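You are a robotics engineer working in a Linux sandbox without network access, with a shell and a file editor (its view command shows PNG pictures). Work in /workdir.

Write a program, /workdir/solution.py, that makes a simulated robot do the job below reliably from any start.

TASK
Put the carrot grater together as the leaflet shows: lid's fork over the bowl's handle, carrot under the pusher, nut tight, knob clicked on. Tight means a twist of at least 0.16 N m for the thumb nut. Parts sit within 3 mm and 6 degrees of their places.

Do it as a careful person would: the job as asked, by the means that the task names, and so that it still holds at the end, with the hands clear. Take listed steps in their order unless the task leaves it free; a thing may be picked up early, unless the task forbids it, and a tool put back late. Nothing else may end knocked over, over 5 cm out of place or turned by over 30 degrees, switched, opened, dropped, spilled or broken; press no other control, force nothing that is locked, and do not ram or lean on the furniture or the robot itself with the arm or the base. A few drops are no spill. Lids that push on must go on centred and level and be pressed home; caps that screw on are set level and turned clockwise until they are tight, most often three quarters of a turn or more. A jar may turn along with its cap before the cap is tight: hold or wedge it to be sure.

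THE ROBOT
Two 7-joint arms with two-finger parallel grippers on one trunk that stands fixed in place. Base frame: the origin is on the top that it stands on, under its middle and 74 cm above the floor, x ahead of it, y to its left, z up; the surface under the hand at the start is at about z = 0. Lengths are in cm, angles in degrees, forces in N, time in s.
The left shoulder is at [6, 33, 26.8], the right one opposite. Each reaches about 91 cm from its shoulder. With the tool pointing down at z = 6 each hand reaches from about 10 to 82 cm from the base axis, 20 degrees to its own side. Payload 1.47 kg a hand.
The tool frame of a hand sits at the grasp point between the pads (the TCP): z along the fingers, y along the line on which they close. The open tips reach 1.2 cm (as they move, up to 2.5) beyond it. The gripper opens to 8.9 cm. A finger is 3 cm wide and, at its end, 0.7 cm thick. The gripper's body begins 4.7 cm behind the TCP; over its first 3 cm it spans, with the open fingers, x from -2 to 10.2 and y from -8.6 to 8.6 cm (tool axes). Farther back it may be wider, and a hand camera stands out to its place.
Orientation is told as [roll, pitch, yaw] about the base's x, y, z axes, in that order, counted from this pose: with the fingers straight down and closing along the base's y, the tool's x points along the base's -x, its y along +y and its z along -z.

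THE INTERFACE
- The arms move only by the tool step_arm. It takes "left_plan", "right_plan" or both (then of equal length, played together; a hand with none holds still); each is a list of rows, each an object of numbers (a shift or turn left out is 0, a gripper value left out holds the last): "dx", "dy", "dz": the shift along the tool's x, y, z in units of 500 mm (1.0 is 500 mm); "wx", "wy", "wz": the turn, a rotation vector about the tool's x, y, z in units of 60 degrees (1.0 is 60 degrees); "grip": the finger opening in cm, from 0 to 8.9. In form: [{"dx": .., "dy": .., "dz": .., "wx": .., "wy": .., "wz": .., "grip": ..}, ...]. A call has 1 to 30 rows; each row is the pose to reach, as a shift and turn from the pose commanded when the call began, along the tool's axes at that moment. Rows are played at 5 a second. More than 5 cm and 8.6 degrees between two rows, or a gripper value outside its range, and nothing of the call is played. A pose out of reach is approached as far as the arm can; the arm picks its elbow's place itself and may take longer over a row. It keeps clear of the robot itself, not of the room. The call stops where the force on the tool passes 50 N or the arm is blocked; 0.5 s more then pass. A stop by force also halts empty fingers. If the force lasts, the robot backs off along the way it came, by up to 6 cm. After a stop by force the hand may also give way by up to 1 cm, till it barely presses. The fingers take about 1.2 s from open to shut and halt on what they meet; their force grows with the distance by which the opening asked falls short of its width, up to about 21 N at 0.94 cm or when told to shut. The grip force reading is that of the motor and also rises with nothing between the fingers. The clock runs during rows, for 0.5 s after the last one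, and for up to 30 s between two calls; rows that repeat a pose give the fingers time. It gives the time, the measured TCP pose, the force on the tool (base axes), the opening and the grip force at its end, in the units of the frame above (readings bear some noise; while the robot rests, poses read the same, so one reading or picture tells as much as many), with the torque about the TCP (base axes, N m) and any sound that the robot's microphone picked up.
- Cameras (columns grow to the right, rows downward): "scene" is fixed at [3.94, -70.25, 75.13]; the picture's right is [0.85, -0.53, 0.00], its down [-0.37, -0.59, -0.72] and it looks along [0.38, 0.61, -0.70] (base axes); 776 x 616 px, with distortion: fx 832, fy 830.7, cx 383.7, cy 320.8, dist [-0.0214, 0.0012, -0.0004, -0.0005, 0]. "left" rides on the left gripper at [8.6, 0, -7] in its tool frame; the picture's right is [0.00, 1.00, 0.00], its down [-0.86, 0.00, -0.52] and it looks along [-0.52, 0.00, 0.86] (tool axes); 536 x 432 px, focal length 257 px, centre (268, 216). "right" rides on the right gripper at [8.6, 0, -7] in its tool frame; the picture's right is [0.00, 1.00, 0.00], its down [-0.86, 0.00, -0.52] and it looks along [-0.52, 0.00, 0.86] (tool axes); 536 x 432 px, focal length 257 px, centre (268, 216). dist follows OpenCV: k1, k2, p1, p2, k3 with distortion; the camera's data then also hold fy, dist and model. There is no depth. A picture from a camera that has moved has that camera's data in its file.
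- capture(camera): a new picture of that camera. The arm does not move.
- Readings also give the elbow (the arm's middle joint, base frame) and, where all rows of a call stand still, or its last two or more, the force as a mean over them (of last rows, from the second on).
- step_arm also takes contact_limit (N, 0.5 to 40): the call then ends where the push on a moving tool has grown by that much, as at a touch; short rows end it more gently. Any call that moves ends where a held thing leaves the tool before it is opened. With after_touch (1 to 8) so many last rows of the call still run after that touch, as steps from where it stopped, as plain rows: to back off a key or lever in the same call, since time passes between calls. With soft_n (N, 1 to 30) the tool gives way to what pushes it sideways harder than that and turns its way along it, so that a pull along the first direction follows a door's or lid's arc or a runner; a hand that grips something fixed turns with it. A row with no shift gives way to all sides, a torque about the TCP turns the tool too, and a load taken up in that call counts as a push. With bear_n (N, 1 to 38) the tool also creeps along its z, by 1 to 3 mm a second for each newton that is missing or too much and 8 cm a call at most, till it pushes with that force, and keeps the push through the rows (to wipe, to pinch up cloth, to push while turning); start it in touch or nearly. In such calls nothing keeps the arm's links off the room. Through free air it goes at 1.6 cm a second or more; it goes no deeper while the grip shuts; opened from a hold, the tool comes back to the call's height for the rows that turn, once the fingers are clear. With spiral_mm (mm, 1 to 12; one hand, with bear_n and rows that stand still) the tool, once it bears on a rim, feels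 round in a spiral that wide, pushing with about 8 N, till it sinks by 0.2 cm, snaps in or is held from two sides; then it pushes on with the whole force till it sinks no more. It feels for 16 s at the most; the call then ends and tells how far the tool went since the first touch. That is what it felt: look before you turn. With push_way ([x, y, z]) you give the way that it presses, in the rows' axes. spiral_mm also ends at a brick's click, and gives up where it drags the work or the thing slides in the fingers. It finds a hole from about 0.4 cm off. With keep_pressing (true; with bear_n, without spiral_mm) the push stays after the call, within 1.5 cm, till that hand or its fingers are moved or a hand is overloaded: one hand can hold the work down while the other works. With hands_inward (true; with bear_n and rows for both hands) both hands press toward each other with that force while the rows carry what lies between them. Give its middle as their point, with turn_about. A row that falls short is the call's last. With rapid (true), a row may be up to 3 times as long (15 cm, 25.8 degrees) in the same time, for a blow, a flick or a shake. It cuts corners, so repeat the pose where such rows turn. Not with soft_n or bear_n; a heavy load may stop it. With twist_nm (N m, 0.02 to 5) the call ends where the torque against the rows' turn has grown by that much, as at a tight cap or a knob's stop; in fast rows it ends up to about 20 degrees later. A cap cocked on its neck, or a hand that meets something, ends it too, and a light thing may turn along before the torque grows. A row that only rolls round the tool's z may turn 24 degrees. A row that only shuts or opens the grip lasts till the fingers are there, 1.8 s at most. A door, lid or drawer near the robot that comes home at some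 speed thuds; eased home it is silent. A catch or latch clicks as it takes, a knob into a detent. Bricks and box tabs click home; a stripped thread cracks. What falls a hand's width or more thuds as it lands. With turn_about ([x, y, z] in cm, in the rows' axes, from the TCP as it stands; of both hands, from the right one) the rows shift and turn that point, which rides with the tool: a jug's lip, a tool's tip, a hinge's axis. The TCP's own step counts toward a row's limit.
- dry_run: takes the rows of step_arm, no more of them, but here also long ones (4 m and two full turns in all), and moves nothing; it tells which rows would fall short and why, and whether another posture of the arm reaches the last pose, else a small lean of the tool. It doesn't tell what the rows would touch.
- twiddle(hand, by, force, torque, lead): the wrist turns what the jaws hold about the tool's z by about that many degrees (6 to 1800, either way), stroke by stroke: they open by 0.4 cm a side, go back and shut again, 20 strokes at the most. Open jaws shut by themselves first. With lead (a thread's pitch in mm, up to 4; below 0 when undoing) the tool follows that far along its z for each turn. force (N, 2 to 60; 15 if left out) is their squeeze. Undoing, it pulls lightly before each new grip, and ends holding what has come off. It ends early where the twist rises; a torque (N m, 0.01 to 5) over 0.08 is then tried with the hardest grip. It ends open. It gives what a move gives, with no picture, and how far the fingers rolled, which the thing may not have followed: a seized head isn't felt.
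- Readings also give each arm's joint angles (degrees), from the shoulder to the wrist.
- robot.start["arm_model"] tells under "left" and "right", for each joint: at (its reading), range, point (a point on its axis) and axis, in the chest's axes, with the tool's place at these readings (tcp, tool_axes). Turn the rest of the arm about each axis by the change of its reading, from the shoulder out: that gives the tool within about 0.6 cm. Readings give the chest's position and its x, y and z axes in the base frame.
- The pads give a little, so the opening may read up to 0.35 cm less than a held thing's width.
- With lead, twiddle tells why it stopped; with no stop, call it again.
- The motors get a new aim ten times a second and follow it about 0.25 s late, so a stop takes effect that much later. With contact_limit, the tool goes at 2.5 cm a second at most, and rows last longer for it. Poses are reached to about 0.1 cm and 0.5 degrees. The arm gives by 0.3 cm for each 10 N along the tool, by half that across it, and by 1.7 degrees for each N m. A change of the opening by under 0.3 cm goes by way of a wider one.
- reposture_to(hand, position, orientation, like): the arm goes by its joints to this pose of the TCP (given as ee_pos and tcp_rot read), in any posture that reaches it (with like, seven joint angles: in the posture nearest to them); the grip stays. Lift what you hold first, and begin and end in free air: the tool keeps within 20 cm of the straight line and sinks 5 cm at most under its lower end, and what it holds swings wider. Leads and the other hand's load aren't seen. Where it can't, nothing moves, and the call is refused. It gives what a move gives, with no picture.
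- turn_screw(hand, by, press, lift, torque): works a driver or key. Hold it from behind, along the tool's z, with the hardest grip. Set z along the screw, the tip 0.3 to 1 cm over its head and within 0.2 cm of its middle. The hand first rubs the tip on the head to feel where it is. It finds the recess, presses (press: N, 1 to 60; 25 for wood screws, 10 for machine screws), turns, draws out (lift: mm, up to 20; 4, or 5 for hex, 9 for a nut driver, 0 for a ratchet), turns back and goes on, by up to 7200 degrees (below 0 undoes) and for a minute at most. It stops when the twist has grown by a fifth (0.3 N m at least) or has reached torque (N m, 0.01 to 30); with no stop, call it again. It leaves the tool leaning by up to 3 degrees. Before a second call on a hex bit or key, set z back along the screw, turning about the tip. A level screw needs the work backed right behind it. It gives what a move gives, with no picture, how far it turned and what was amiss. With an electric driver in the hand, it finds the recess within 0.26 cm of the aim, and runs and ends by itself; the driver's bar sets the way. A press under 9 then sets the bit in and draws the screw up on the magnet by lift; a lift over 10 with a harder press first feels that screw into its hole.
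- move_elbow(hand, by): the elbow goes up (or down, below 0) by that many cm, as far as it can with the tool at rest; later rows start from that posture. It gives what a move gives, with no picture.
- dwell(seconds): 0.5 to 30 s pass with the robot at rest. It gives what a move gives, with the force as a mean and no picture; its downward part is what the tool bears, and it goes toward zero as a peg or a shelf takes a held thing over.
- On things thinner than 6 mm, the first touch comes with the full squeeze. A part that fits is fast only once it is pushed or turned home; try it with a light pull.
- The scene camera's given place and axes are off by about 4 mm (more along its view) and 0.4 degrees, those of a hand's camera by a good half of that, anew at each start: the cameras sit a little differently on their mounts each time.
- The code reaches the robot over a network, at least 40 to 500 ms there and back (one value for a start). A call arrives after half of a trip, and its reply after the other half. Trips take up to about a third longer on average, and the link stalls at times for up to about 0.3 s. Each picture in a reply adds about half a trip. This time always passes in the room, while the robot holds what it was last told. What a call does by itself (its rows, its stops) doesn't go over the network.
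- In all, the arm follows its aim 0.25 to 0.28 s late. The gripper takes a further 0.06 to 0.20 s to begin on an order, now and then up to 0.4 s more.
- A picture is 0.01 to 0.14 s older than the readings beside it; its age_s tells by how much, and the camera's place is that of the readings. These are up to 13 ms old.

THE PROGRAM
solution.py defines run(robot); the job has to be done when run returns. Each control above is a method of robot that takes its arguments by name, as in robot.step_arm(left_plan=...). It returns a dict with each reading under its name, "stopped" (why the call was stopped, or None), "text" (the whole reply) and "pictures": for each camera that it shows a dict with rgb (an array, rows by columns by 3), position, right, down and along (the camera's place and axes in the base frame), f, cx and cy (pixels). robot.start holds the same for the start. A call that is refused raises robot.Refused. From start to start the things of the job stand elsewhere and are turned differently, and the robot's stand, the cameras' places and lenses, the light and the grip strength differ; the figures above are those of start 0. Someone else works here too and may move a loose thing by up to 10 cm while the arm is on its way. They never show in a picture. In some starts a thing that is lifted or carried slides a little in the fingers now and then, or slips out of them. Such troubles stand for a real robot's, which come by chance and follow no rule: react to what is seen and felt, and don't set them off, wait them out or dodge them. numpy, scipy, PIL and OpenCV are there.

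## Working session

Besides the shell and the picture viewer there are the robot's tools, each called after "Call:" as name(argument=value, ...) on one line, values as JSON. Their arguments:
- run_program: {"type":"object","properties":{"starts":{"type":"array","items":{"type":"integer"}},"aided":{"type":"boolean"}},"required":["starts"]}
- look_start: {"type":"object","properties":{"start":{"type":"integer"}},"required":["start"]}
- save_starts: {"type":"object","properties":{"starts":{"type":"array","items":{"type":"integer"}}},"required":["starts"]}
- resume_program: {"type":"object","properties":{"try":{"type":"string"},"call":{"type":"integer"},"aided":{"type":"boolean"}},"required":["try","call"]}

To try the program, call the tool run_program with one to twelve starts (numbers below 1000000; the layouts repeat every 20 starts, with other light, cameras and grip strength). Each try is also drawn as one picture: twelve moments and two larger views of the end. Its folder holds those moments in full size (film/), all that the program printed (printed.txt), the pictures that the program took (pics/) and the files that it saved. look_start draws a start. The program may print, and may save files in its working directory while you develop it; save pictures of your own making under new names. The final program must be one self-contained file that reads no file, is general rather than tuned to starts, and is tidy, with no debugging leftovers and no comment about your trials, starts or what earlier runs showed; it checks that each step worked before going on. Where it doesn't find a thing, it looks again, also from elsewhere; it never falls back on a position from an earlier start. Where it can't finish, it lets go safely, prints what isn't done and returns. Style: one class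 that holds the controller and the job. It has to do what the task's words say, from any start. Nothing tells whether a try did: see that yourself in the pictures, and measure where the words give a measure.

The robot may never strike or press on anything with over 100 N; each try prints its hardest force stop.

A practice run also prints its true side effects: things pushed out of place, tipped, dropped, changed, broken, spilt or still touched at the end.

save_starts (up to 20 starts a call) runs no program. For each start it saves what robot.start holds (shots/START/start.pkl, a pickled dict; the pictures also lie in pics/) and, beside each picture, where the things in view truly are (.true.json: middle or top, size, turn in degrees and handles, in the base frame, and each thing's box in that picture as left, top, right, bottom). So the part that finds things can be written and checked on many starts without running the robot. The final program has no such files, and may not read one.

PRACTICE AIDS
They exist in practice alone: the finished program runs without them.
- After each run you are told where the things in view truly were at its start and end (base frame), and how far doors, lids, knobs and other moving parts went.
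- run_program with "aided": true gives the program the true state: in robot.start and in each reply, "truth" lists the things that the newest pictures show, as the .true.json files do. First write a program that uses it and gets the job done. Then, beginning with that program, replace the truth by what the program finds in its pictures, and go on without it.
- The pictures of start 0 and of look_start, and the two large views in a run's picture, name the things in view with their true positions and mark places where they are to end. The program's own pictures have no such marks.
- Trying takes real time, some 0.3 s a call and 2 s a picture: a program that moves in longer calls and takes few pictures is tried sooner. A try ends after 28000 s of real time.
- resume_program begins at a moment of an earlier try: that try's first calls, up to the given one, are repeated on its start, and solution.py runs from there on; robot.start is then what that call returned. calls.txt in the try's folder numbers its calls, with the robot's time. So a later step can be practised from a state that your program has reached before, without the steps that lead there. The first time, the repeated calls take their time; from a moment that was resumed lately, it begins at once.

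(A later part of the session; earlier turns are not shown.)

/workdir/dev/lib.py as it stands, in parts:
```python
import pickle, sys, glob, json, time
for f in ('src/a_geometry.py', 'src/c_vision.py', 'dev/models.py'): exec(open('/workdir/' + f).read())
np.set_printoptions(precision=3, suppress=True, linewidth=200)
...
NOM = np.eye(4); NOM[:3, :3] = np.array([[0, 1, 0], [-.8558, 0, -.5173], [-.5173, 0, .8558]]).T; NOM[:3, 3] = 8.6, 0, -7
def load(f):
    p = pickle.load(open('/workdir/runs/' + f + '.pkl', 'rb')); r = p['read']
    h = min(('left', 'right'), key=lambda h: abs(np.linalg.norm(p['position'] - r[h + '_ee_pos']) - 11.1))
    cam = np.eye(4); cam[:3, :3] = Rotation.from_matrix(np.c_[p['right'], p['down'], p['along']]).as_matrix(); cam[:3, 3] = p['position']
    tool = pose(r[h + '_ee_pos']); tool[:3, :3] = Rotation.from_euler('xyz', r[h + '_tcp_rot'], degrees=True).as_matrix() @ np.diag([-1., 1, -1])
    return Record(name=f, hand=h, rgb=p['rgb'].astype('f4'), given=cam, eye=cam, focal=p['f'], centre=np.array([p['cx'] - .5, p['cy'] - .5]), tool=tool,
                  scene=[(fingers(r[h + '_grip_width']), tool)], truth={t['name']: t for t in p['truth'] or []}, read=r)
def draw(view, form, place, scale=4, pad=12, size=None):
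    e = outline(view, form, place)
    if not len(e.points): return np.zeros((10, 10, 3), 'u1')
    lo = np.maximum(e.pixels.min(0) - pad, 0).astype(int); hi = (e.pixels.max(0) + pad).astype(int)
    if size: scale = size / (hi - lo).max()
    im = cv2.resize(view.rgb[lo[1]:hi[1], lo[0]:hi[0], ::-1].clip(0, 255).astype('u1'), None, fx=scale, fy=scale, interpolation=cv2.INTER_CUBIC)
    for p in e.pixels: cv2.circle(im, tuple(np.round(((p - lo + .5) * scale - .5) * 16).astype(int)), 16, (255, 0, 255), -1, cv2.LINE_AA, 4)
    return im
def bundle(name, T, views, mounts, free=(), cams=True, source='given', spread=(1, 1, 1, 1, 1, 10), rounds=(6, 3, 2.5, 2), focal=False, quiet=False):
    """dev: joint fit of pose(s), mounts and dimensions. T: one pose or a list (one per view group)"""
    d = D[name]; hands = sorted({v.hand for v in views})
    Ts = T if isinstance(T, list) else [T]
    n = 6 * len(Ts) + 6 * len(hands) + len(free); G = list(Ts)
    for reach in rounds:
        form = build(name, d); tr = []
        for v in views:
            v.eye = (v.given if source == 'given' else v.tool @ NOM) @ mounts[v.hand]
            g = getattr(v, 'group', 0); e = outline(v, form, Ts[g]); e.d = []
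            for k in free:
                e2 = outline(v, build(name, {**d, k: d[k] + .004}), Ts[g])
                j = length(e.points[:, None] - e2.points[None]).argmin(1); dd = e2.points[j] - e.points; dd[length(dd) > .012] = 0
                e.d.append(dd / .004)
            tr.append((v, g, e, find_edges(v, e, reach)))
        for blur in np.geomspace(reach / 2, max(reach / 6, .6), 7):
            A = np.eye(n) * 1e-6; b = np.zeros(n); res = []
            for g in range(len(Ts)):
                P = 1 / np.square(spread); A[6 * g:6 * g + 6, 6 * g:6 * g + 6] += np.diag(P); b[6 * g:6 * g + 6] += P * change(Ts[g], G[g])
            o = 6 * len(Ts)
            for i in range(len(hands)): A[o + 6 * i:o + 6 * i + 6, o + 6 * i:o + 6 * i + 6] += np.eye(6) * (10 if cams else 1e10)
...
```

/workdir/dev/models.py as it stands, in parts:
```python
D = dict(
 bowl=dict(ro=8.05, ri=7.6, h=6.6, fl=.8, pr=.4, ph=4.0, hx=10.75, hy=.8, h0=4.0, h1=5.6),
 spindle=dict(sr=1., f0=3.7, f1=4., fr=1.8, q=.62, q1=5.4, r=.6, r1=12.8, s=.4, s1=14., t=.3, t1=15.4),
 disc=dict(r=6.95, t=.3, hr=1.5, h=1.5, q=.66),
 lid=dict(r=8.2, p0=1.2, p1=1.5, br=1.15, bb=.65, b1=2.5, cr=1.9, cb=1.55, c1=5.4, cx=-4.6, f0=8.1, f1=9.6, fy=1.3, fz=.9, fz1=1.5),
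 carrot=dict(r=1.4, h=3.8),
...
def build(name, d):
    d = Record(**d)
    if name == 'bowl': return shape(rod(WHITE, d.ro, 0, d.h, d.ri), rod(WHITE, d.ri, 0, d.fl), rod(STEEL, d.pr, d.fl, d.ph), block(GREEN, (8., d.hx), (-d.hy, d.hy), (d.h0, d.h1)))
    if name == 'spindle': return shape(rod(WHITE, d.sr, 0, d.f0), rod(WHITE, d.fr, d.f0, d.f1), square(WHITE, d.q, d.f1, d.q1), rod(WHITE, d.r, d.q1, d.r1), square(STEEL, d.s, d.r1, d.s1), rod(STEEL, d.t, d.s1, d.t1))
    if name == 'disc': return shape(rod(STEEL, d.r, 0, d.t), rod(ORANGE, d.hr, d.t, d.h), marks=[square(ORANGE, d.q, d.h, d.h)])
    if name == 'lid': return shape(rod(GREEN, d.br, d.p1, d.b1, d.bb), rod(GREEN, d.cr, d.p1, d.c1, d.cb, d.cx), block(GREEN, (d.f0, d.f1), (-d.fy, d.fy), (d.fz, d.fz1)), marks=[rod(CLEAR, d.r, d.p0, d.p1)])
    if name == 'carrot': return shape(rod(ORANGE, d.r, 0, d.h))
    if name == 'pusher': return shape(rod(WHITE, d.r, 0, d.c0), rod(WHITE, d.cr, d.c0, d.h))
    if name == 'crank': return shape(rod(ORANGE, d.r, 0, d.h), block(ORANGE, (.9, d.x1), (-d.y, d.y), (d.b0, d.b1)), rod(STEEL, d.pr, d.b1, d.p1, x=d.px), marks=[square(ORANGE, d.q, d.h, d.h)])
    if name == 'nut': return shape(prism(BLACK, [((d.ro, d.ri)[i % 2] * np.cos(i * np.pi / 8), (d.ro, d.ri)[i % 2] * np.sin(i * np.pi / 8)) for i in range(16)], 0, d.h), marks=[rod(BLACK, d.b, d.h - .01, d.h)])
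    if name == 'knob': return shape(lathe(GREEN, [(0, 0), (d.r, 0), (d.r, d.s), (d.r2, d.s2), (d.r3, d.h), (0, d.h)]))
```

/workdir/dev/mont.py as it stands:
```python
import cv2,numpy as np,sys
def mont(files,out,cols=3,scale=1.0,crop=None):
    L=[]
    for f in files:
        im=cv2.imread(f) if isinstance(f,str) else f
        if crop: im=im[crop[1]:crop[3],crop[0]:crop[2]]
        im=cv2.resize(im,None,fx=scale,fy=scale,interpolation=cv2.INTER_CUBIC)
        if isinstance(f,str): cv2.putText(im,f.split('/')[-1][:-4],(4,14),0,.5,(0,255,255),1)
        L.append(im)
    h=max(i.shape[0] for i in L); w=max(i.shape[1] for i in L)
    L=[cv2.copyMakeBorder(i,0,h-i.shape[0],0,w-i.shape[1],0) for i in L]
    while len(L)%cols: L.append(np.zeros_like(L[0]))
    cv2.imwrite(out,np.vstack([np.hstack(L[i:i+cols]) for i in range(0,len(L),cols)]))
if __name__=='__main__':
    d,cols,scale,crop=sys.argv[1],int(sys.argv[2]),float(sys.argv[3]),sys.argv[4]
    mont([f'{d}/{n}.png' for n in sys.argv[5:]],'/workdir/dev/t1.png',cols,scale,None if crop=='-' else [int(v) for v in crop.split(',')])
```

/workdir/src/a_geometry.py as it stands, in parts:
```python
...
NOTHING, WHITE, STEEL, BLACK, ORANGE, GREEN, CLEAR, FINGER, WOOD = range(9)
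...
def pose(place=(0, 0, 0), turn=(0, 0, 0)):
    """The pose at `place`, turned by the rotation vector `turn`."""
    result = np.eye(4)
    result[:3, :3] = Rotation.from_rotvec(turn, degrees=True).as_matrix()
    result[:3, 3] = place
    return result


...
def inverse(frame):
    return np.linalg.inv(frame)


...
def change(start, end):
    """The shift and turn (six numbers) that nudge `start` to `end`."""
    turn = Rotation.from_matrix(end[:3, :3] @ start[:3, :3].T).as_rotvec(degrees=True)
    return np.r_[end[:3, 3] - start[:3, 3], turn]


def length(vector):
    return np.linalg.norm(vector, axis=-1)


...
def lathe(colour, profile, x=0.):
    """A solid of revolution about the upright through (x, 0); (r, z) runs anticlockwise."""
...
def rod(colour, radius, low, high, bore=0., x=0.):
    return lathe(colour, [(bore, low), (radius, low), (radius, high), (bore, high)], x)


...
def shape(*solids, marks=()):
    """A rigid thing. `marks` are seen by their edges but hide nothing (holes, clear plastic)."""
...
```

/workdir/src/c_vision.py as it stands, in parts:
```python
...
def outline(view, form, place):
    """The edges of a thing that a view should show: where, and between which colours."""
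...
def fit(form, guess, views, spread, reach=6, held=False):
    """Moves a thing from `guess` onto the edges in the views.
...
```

View /workdir/dev/t1.png

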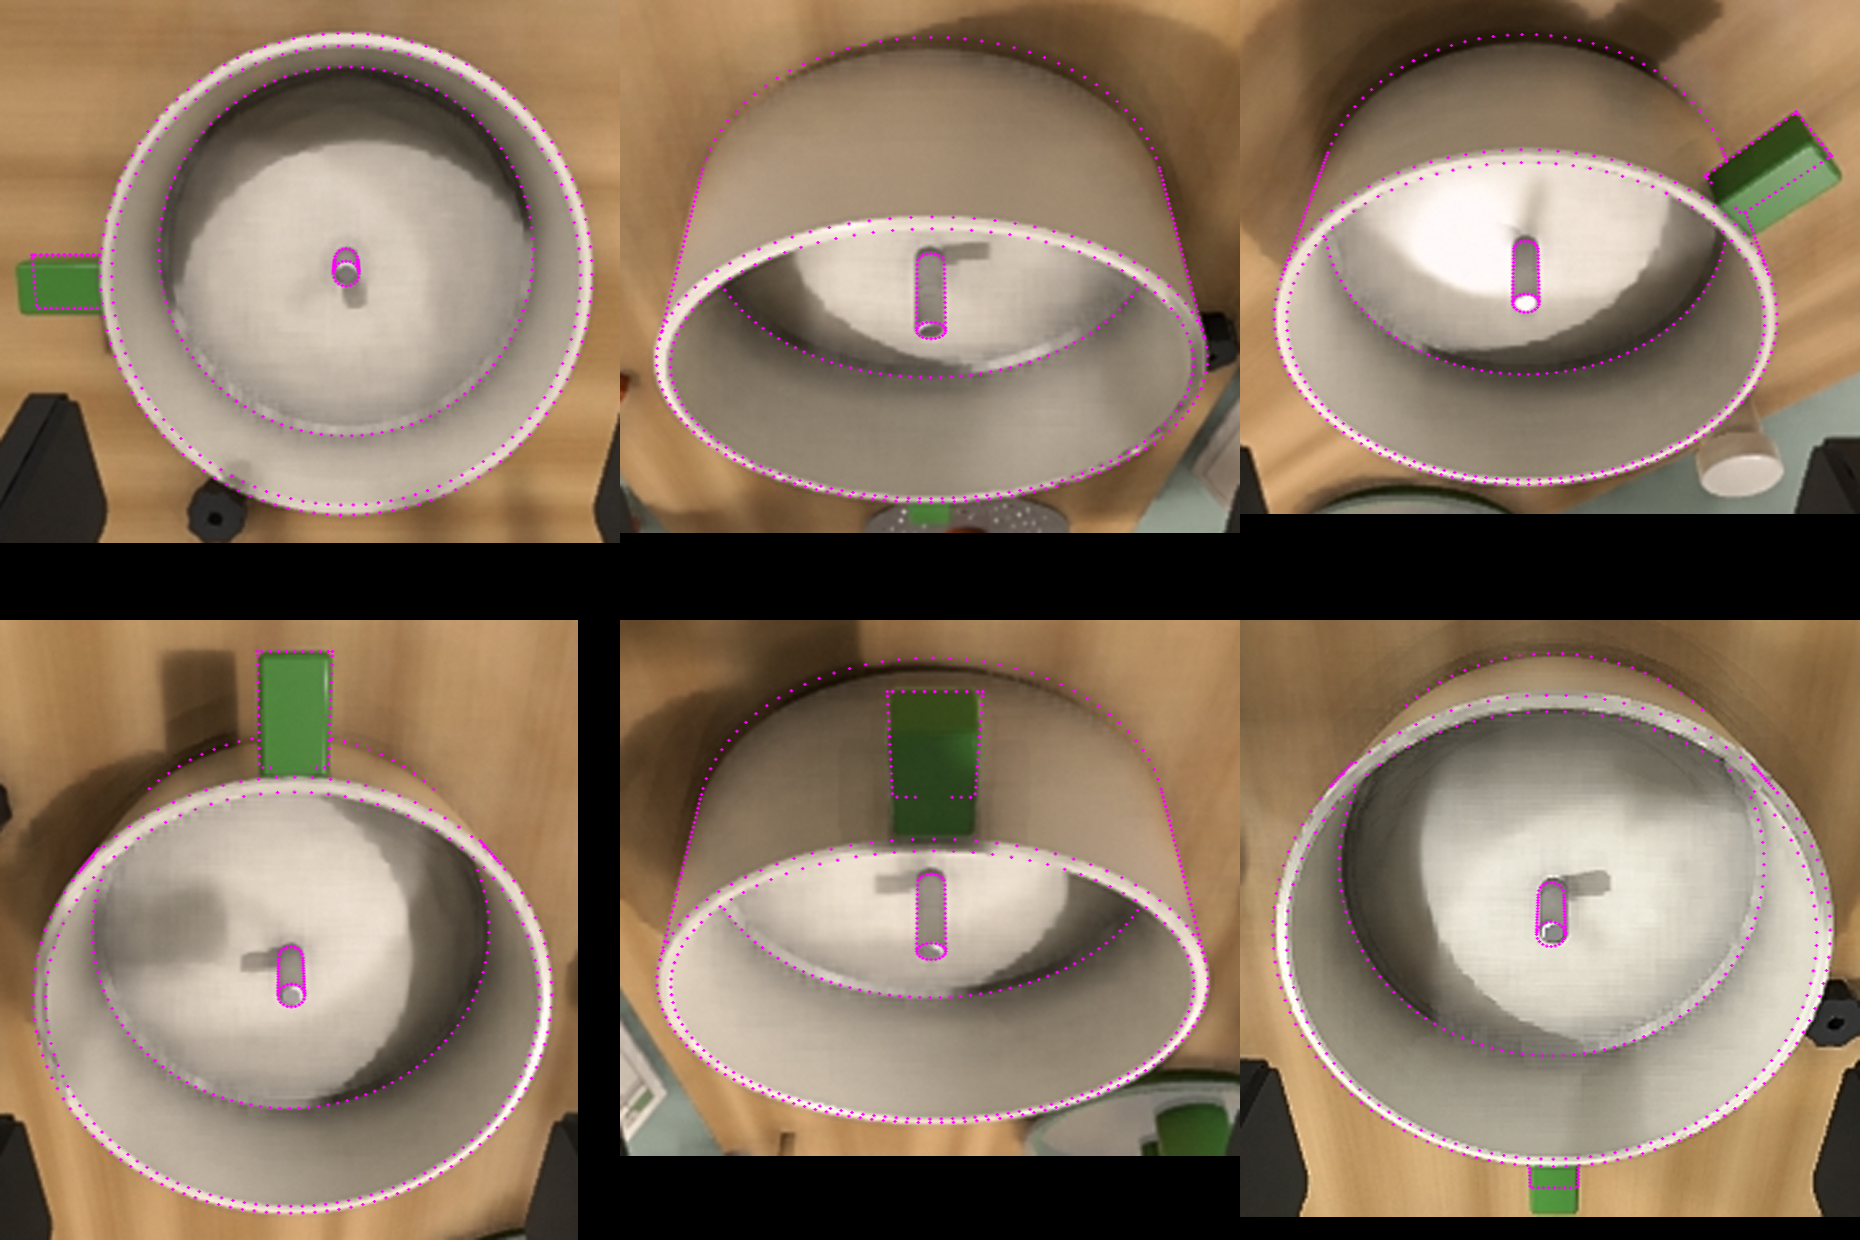

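```bash
cd /workdir; python3 - <<'E'
import re
s=open('dev/models.py').read()
s=s.replace("bowl=dict(ro=8.05, ri=7.6, h=6.6, fl=.8, pr=.4, ph=4.0, hx=10.75, hy=.8, h0=4.0, h1=5.6)","bowl=dict(ro=8.02, ri=7.62, h=6.6, fl=1.1, fl0=.8, fr=7.3, pr=.48, ph=4.0, hx=10.75, hy=.9, h0=4.9, h1=6.4, z0=.6, r0=7.5)")
s=s.replace("shape(rod(WHITE, d.ro, 0, d.h, d.ri), rod(WHITE, d.ri, 0, d.fl), rod(STEEL, d.pr, d.fl, d.ph)","shape(lathe(WHITE, [(d.ri, d.z0), (d.ro, d.z0), (d.ro, d.h), (d.ri, d.h)]), rod(WHITE, d.ri + .05, d.z0, d.fl), rod(STEEL, d.pr, d.fl0, d.ph)")
open('dev/models.py','w').write(s)
s=open('dev/lib.py').read()
s=s.replace("form = build(name, d); tr = []","form = build(name, d); tr = []; alt = {k: build(name, {**d, k: d[k] + .004}) for k in free}").replace("outline(v, build(name, {**d, k: d[k] + .004}), Ts[g])","outline(v, alt[k], Ts[g])")
s=s.replace("j = length(e.points[:, None] - e2.points[None]).argmin(1)","j = cKDTree(e2.points).query(e.points)[1]").replace("import pickle,","from scipy.spatial import cKDTree\nimport pickle,")
open('dev/lib.py','w').write(s)
E
cat > dev/e1.py <<'E'
exec(open('/workdir/dev/lib.py').read())
V = [load(f'026_start0/rb{i}') for i in range(10)] + [load(f'026_start0/lb{i}') for i in (0, 1, 6, 7, 8, 9)]
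M = dict(left=np.eye(4), right=np.eye(4))
T = pose((39.2, 3, 1), (0, 0, -90))
T = bundle('bowl', T, V, M, source='tool', rounds=(10, 6, 3), quiet=True)
T = bundle('bowl', T, V, M, free='ri fl pr ph hx hy h0 h1 ro z0'.split(), source='tool', rounds=(4, 3, 2))
pickle.dump(M, open('dev/M0.pkl', 'wb'))
form = build('bowl', D['bowl'])
mont([draw(V[i], form, T, size=620) for i in (0, 3, 6, 8, 9, 14)], 'dev/t1.png', 3)
for source in ('given', 'tool'):
    M2 = {h: inverse(np.mean([inverse(v.tool @ NOM) @ v.given for v in V if v.hand == h], 0)) @ M[h] if source == 'given' else M[h] for h in M}
    T2 = bundle('bowl', T, V, M2, source=source, rounds=(3, 2))
    for v in V:
        t = time.time(); r = fit(form, T2, [v], (1, 1, 1, .01, .01, .01), 3)
        print(v.name, change(T2, r.pose)[:3], v.eye[:3, :3].T @ change(T2, r.pose)[:3], r.doubt[:3], round(time.time() - t, 2))
E
time python3 dev/e1.py
```

```text
bowl [ 39.181   2.999   0.951  -0.155   0.011 -89.882]
  rms [0.326 0.802] [0.364 0.395 0.324 0.376 0.36  0.368 0.372 0.263 0.395 0.386 0.209 0.27  0.327 0.256 0.261 0.287]
   left [-0.176  0.02   0.058  0.165 -0.252 -0.006] sd [0.014 0.011 0.017 0.026 0.033 0.039]
   right [-0.048 -0.183 -0.152  0.469 -0.106 -0.036] sd [0.009 0.007 0.017 0.016 0.022 0.035]
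   ri=7.634±0.005, fl=1.100±0.058, pr=0.472±0.003, ph=4.012±0.010, hx=10.786±0.008, hy=0.844±0.003, h0=5.135±0.012, h1=6.501±0.007, ro=8.013±0.006, z0=0.632±0.009
bowl [ 39.114   2.996   0.886  -0.206  -0.094 -89.972]
  rms [0.379 0.734] [0.33  0.394 0.353 0.413 0.34  0.406 0.372 0.281 0.415 0.374 0.43  0.456 0.361 0.381 0.382 0.384]
   left [-0.054 -0.523  0.254 -0.751 -0.66   0.182] sd [0.014 0.011 0.005 0.026 0.033 0.039]
   right [-0.041 -0.234 -0.139  0.482 -0.079 -0.026] sd [0.009 0.007 0.004 0.016 0.022 0.035]
026_start0/rb0 [-0.007  0.009 -0.004] [ 0.009 -0.007  0.003] [0.005 0.005 0.009] 0.14
026_start0/rb1 [-0.009  0.013  0.017] [ 0.003 -0.003 -0.023] [0.005 0.005 0.008] 0.21
026_start0/rb2 [-0.02  -0.003 -0.043] [-0.02  -0.018  0.039] [0.006 0.009 0.014] 0.06
026_start0/rb3 [-0.034  0.024  0.002] [-0.034 -0.012 -0.021] [0.004 0.009 0.008] 0.05
026_start0/rb4 [ 0.    -0.007 -0.005] [0.005 0.004 0.006] [0.004 0.004 0.007] 0.05
026_start0/rb5 [-0.013  0.02   0.006] [-0.02   0.014  0.001] [0.005 0.005 0.009] 0.05
026_start0/rb6 [-0.026  0.011 -0.016] [0.011 0.007 0.029] [0.006 0.005 0.008] 0.05
026_start0/rb7 [-0.014 -0.02   0.009] [ 0.024 -0.004 -0.009] [0.006 0.007 0.018] 0.05
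026_start0/rb8 [-0.023  0.003  0.019] [ 0.023  0.012 -0.015] [0.004 0.004 0.008] 0.06
026_start0/rb9 [ 0.001  0.006 -0.004] [-0.001  0.     0.007] [0.004 0.008 0.008] 0.05
026_start0/lb0 [ 0.039 -0.067 -0.01 ] [-0.067  0.037  0.018] [0.005 0.005 0.009] 0.05
026_start0/lb1 [ 0.061 -0.08  -0.041] [-0.088  0.037  0.051] [0.005 0.005 0.009] 0.05
026_start0/lb6 [ 0.045  0.017 -0.009] [ 0.019 -0.037 -0.026] [0.006 0.006 0.008] 0.06
026_start0/lb7 [0.071 0.031 0.024] [ 0.027 -0.072 -0.028] [0.006 0.007 0.017] 0.05
026_start0/lb8 [ 0.085  0.03  -0.034] [ 0.084 -0.044  0.012] [0.004 0.005 0.007] 0.05
026_start0/lb9 [ 0.037 -0.037 -0.013] [0.037 0.01  0.038] [0.005 0.01  0.009] 0.06
bowl [ 39.181   2.999   0.951  -0.156   0.015 -89.873]
  rms [0.322 0.806] [0.362 0.387 0.328 0.368 0.343 0.372 0.369 0.273 0.399 0.381 0.194 0.259 0.323 0.26  0.251 0.282]
   left [-0.176  0.02   0.056  0.166 -0.251 -0.013] sd [0.014 0.011 0.005 0.025 0.033 0.039]
   right [-0.049 -0.182 -0.152  0.473 -0.104 -0.042] sd [0.009 0.007 0.004 0.016 0.022 0.035]
026_start0/rb0 [-0.016 -0.028 -0.011] [-0.028 -0.018  0.008] [0.005 0.005 0.009] 0.05
026_start0/rb1 [-0.003 -0.003  0.038] [-0.005  0.022 -0.031] [0.005 0.005 0.008] 0.06
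026_start0/rb2 [-0.013 -0.025 -0.045] [-0.013 -0.     0.052] [0.006 0.009 0.014] 0.05
026_start0/rb3 [0.012 0.027 0.01 ] [ 0.012 -0.007 -0.028] [0.004 0.009 0.008] 0.06
026_start0/rb4 [0.008 0.008 0.02 ] [-0.    -0.008 -0.022] [0.004 0.004 0.007] 0.05
026_start0/rb5 [-0.015  0.004 -0.   ] [-0.004  0.013  0.007] [0.005 0.005 0.009] 0.06
026_start0/rb6 [-0.029  0.004 -0.01 ] [0.018 0.01  0.023] [0.006 0.005 0.008] 0.06
026_start0/rb7 [-0.001 -0.021  0.027] [ 0.015 -0.013 -0.027] [0.006 0.007 0.018] 0.05
026_start0/rb8 [ 0.01   0.01  -0.015] [-0.01   0.002  0.018] [0.004 0.004 0.008] 0.1
026_start0/rb9 [-0.007 -0.008  0.008] [ 0.007  0.002 -0.011] [0.004 0.008 0.008] 0.09
026_start0/lb0 [ 0.    -0.003  0.007] [-0.003  0.002 -0.007] [0.005 0.005 0.009] 0.06
026_start0/lb1 [ 0.011  0.013 -0.013] [0.011 0.009 0.015] [0.004 0.005 0.009] 0.05
026_start0/lb6 [ 0.009  0.018 -0.002] [-0.007 -0.015 -0.012] [0.006 0.006 0.008] 0.06
026_start0/lb7 [-0.01  -0.002  0.045] [-0.006  0.01  -0.044] [0.006 0.007 0.017] 0.05
026_start0/lb8 [-0.01  -0.007  0.005] [-0.01   0.009 -0.001] [0.004 0.005 0.008] 0.05
026_start0/lb9 [0.009 0.015 0.007] [ 0.009 -0.003 -0.016] [0.005 0.01  0.009] 0.05
real	0m22.695s
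user	0m15.846s
sys	0m0.370s
```

```bash
cd /workdir; ls; ls src dev; cat src/a_geometry.py
```

```text
dev
pics
runs
shots
solution.py
src
start0
dev:
M0.pkl
all.py
base.py
e1.py
k1.py
kin.py
lib.py
models.py
mont.py
ortho.py
over0.png
over1.png
overview.py
t1.png
t2.png
zoom.py

src:
a_geometry.py
c_vision.py
"""Assembles the carrot grater with two arms and their hand cameras.

Every part has a small solid model. The models are fitted to the edges in the pictures, keep the
hands clear of things, and give the grasps. Lengths are in cm, angles in degrees, forces in N.
"""
from types import SimpleNamespace as Record

import cv2
import numpy as np
from scipy.spatial.transform import Rotation

NOTHING, WHITE, STEEL, BLACK, ORANGE, GREEN, CLEAR, FINGER, WOOD = range(9)
UP = np.array([0., 0., 1.])


# ---------------------------------------------------------------- poses (4 x 4 matrices)

def pose(place=(0, 0, 0), turn=(0, 0, 0)):
    """The pose at `place`, turned by the rotation vector `turn`."""
    result = np.eye(4)
    result[:3, :3] = Rotation.from_rotvec(turn, degrees=True).as_matrix()
    result[:3, 3] = place
    return result


def spin(angle):
    return pose(turn=(0, 0, angle))


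def inverse(frame):
    return np.linalg.inv(frame)


def apply(frame, points):
    return np.asarray(points) @ frame[:3, :3].T + frame[:3, 3]


def nudged(frame, shift=(0, 0, 0), turn=(0, 0, 0)):
    """The pose shifted, and turned about its own origin, along the outer axes."""
    result = pose(turn=turn) @ frame
    result[:3, 3] = frame[:3, 3] + shift
    return result


def change(start, end):
    """The shift and turn (six numbers) that nudge `start` to `end`."""
    turn = Rotation.from_matrix(end[:3, :3] @ start[:3, :3].T).as_rotvec(degrees=True)
    return np.r_[end[:3, 3] - start[:3, 3], turn]


def length(vector):
    return np.linalg.norm(vector, axis=-1)


def wrapped(angle, period=360):
    return (angle + period / 2) % period - period / 2


def bearing(vector):
    return np.degrees(np.arctan2(vector[1], vector[0]))


def lean(frame):
    """The angle between the z axis of a pose and the vertical."""
    return np.degrees(np.arccos(np.clip(frame[2, 2], -1, 1)))


def attitude(heading, tilt=0):
    """A hand that points down, its camera toward `heading`, leaning to that side by `tilt`."""
    return spin(heading) @ pose(turn=(0, tilt, 0)) @ pose(turn=(180, 0, 0))


# ---------------------------------------------------------------- solids
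# A solid lists its edges as samples (point, step along the edge, the normals of both faces).
# `hit` tells how far rays go till they meet it, `distance` how far points are from it.

def edge_line(start, end, normal, other):
    count = int(np.clip(length(end - start) / .2, 2, 40))
    step = (end - start) / count
    return [(start + step * (i + .5), step, normal, other) for i in range(count)]


def outside(*gaps):
    """The signed distance to a body, from the gaps to it along axes at right angles."""
    gaps = np.stack(gaps, axis=-1)
    return length(np.maximum(gaps, 0)) + np.minimum(gaps.max(axis=-1), 0)


def lathe(colour, profile, x=0.):
    """A solid of revolution about the upright through (x, 0); (r, z) runs anticlockwise."""
    first = np.array(profile, float)
    run = np.roll(first, -1, axis=0) - first
    normals = run[:, ::-1] * (1, -1) / length(run)[:, None]
    centre = np.array([x, 0, 0])
    rise = np.where(run[:, 1] == 0, 1e-3 * run[:, 0], run[:, 1])
    slope = run[:, 0] / rise
    (inner, low), (outer, high) = first.min(axis=0), first.max(axis=0)

    def swept(pair, angle):
        return np.array([pair[0] * np.cos(angle), pair[0] * np.sin(angle), pair[1]])

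    edges = []
    for i, corner in enumerate(first):
        count = int(np.clip(corner[0] * 30, 20, 110)) if corner[0] else 0
        for angle in np.linspace(0, 2 * np.pi, count, endpoint=False):
            step = swept((2 * np.pi * corner[0] / count, 0), angle + np.pi / 2)
            edges.append((centre + swept(corner, angle), step,
                          swept(normals[i - 1], angle), swept(normals[i], angle)))

    def contour(eye):
        eye, lines = eye - centre, []
        for corner, side, normal in zip(first, run, normals):
            if normal[0] > .3:
                cosine = (normal @ corner - normal[1] * eye[2]) / (normal[0] * length(eye[:2]) + 1e-9)
                for sign in (-1, 1) if abs(cosine) < .97 else ():
                    angle = np.arctan2(eye[1], eye[0]) + sign * np.arccos(cosine)
                    lines += edge_line(centre + swept(corner, angle), centre + swept(corner + side, angle),
                                       swept(normal, angle - .1), swept(normal, angle + .1))
        return lines

    def hit(eye, rays):
        eye = eye - centre
        radius, widening = first[:, 0] + slope * (eye[2] - first[:, 1]), slope * rays[:, 2:]
        a = (rays[:, :2] ** 2).sum(axis=1)[:, None] - widening ** 2
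        b = (rays[:, :2] @ eye[:2])[:, None] - radius * widening
        root = np.sqrt(b ** 2 - a * (eye[:2] @ eye[:2] - radius ** 2))
        reach = np.stack([(root - b) / a, (-root - b) / a])
        share = (eye[2] + reach * rays[:, 2:] - first[:, 1]) / rise
        return np.where((reach > 0) & (share >= 0) & (share <= 1), reach, np.inf).min(axis=(0, 2))

    def distance(points):
        radius, z = np.hypot(points[..., 0] - x, points[..., 1]), points[..., 2]
        return outside(np.maximum(radius - outer, inner - radius if inner else -np.inf),
                       np.maximum(low - z, z - high))

    return Record(colour=colour, edges=edges, contour=contour, hit=hit, distance=distance)


def rod(colour, radius, low, high, bore=0., x=0.):
    return lathe(colour, [(bore, low), (radius, low), (radius, high), (bore, high)], x)


def prism(colour, corners, low, high):
    """An upright prism on anticlockwise corners."""
    first = np.array(corners, float)
    run = np.roll(first, -1, axis=0) - first
    normals = np.c_[run[:, 1], -run[:, 0], np.zeros(len(run))] / length(run)[:, None]
    least, most = np.r_[first.min(axis=0), low], np.r_[first.max(axis=0), high]
    edges = []
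    for i, (corner, side) in enumerate(zip(first, run)):
        edges += edge_line(np.r_[corner, high], np.r_[corner + side, high], normals[i], UP)
        if high > low:
            edges += edge_line(np.r_[corner, low], np.r_[corner + side, low], normals[i], -UP)
            edges += edge_line(np.r_[corner, low], np.r_[corner, high], normals[i - 1], normals[i])

    def hit(eye, rays):
        start, facing = first - eye[:2], rays[:, :2] @ normals[:, :2].T
        reach = (start * normals[:, :2]).sum(axis=1) / facing
        share = (rays[:, :2] @ run.T * reach - (start * run).sum(axis=1)) / (run ** 2).sum(axis=1)
        crossed = (share >= 0) & (share < 1)
        z = eye[2] + reach * rays[:, 2:]
        nearest = np.where(crossed & (reach > 0) & (z >= low) & (z <= high), reach, np.inf).min(axis=1)
        face = (np.clip(eye[2], low, high) - eye[2]) / rays[:, 2]
        on_face = (face > 0) & ((crossed & (reach > face[:, None])).sum(axis=1) % 2 == 1)
        return np.where(on_face, np.minimum(face, nearest), nearest)

    def distance(points):
        return outside(*np.moveaxis(np.maximum(least - points, points - most), -1, 0))

    return Record(colour=colour, edges=edges, contour=lambda eye: [], hit=hit, distance=distance)


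def block(colour, xs, ys, zs):
    return prism(colour, [(xs[0], ys[0]), (xs[1], ys[0]), (xs[1], ys[1]), (xs[0], ys[1])], *zs)


def square(colour, half, low, high):
    return block(colour, (-half, half), (-half, half), (low, high))


def shape(*solids, marks=()):
    """A rigid thing. `marks` are seen by their edges but hide nothing (holes, clear plastic)."""
    drawn = solids + tuple(marks)
    edges = np.array([edge for solid in drawn for edge in solid.edges])
    colours = np.concatenate([[solid.colour] * len(solid.edges) for solid in drawn])
    middle = (edges[:, 0].min(axis=0) + edges[:, 0].max(axis=0)) / 2
    return Record(solids=solids, drawn=drawn, edges=edges, colours=colours, middle=middle,
                  radius=length(edges[:, 0] - middle).max())


def cast(scene, eye, rays):
    """How far each ray goes in a scene of (shape, pose) pairs, and the colour that it meets."""
    depth, colour = np.full(len(rays), np.inf), np.full(len(rays), NOTHING)
    for form, place in scene:
        origin, local = apply(inverse(place), eye), rays @ place[:3, :3]
        near = np.flatnonzero(length(np.cross(local, form.middle - origin)) < form.radius + .1)
        for solid in form.solids if len(near) else ():
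            with np.errstate(all='ignore'):
                reach = solid.hit(origin, local[near])
            first = reach < depth[near]
            depth[near[first]], colour[near[first]] = reach[first], solid.colour
    return depth, colour
```

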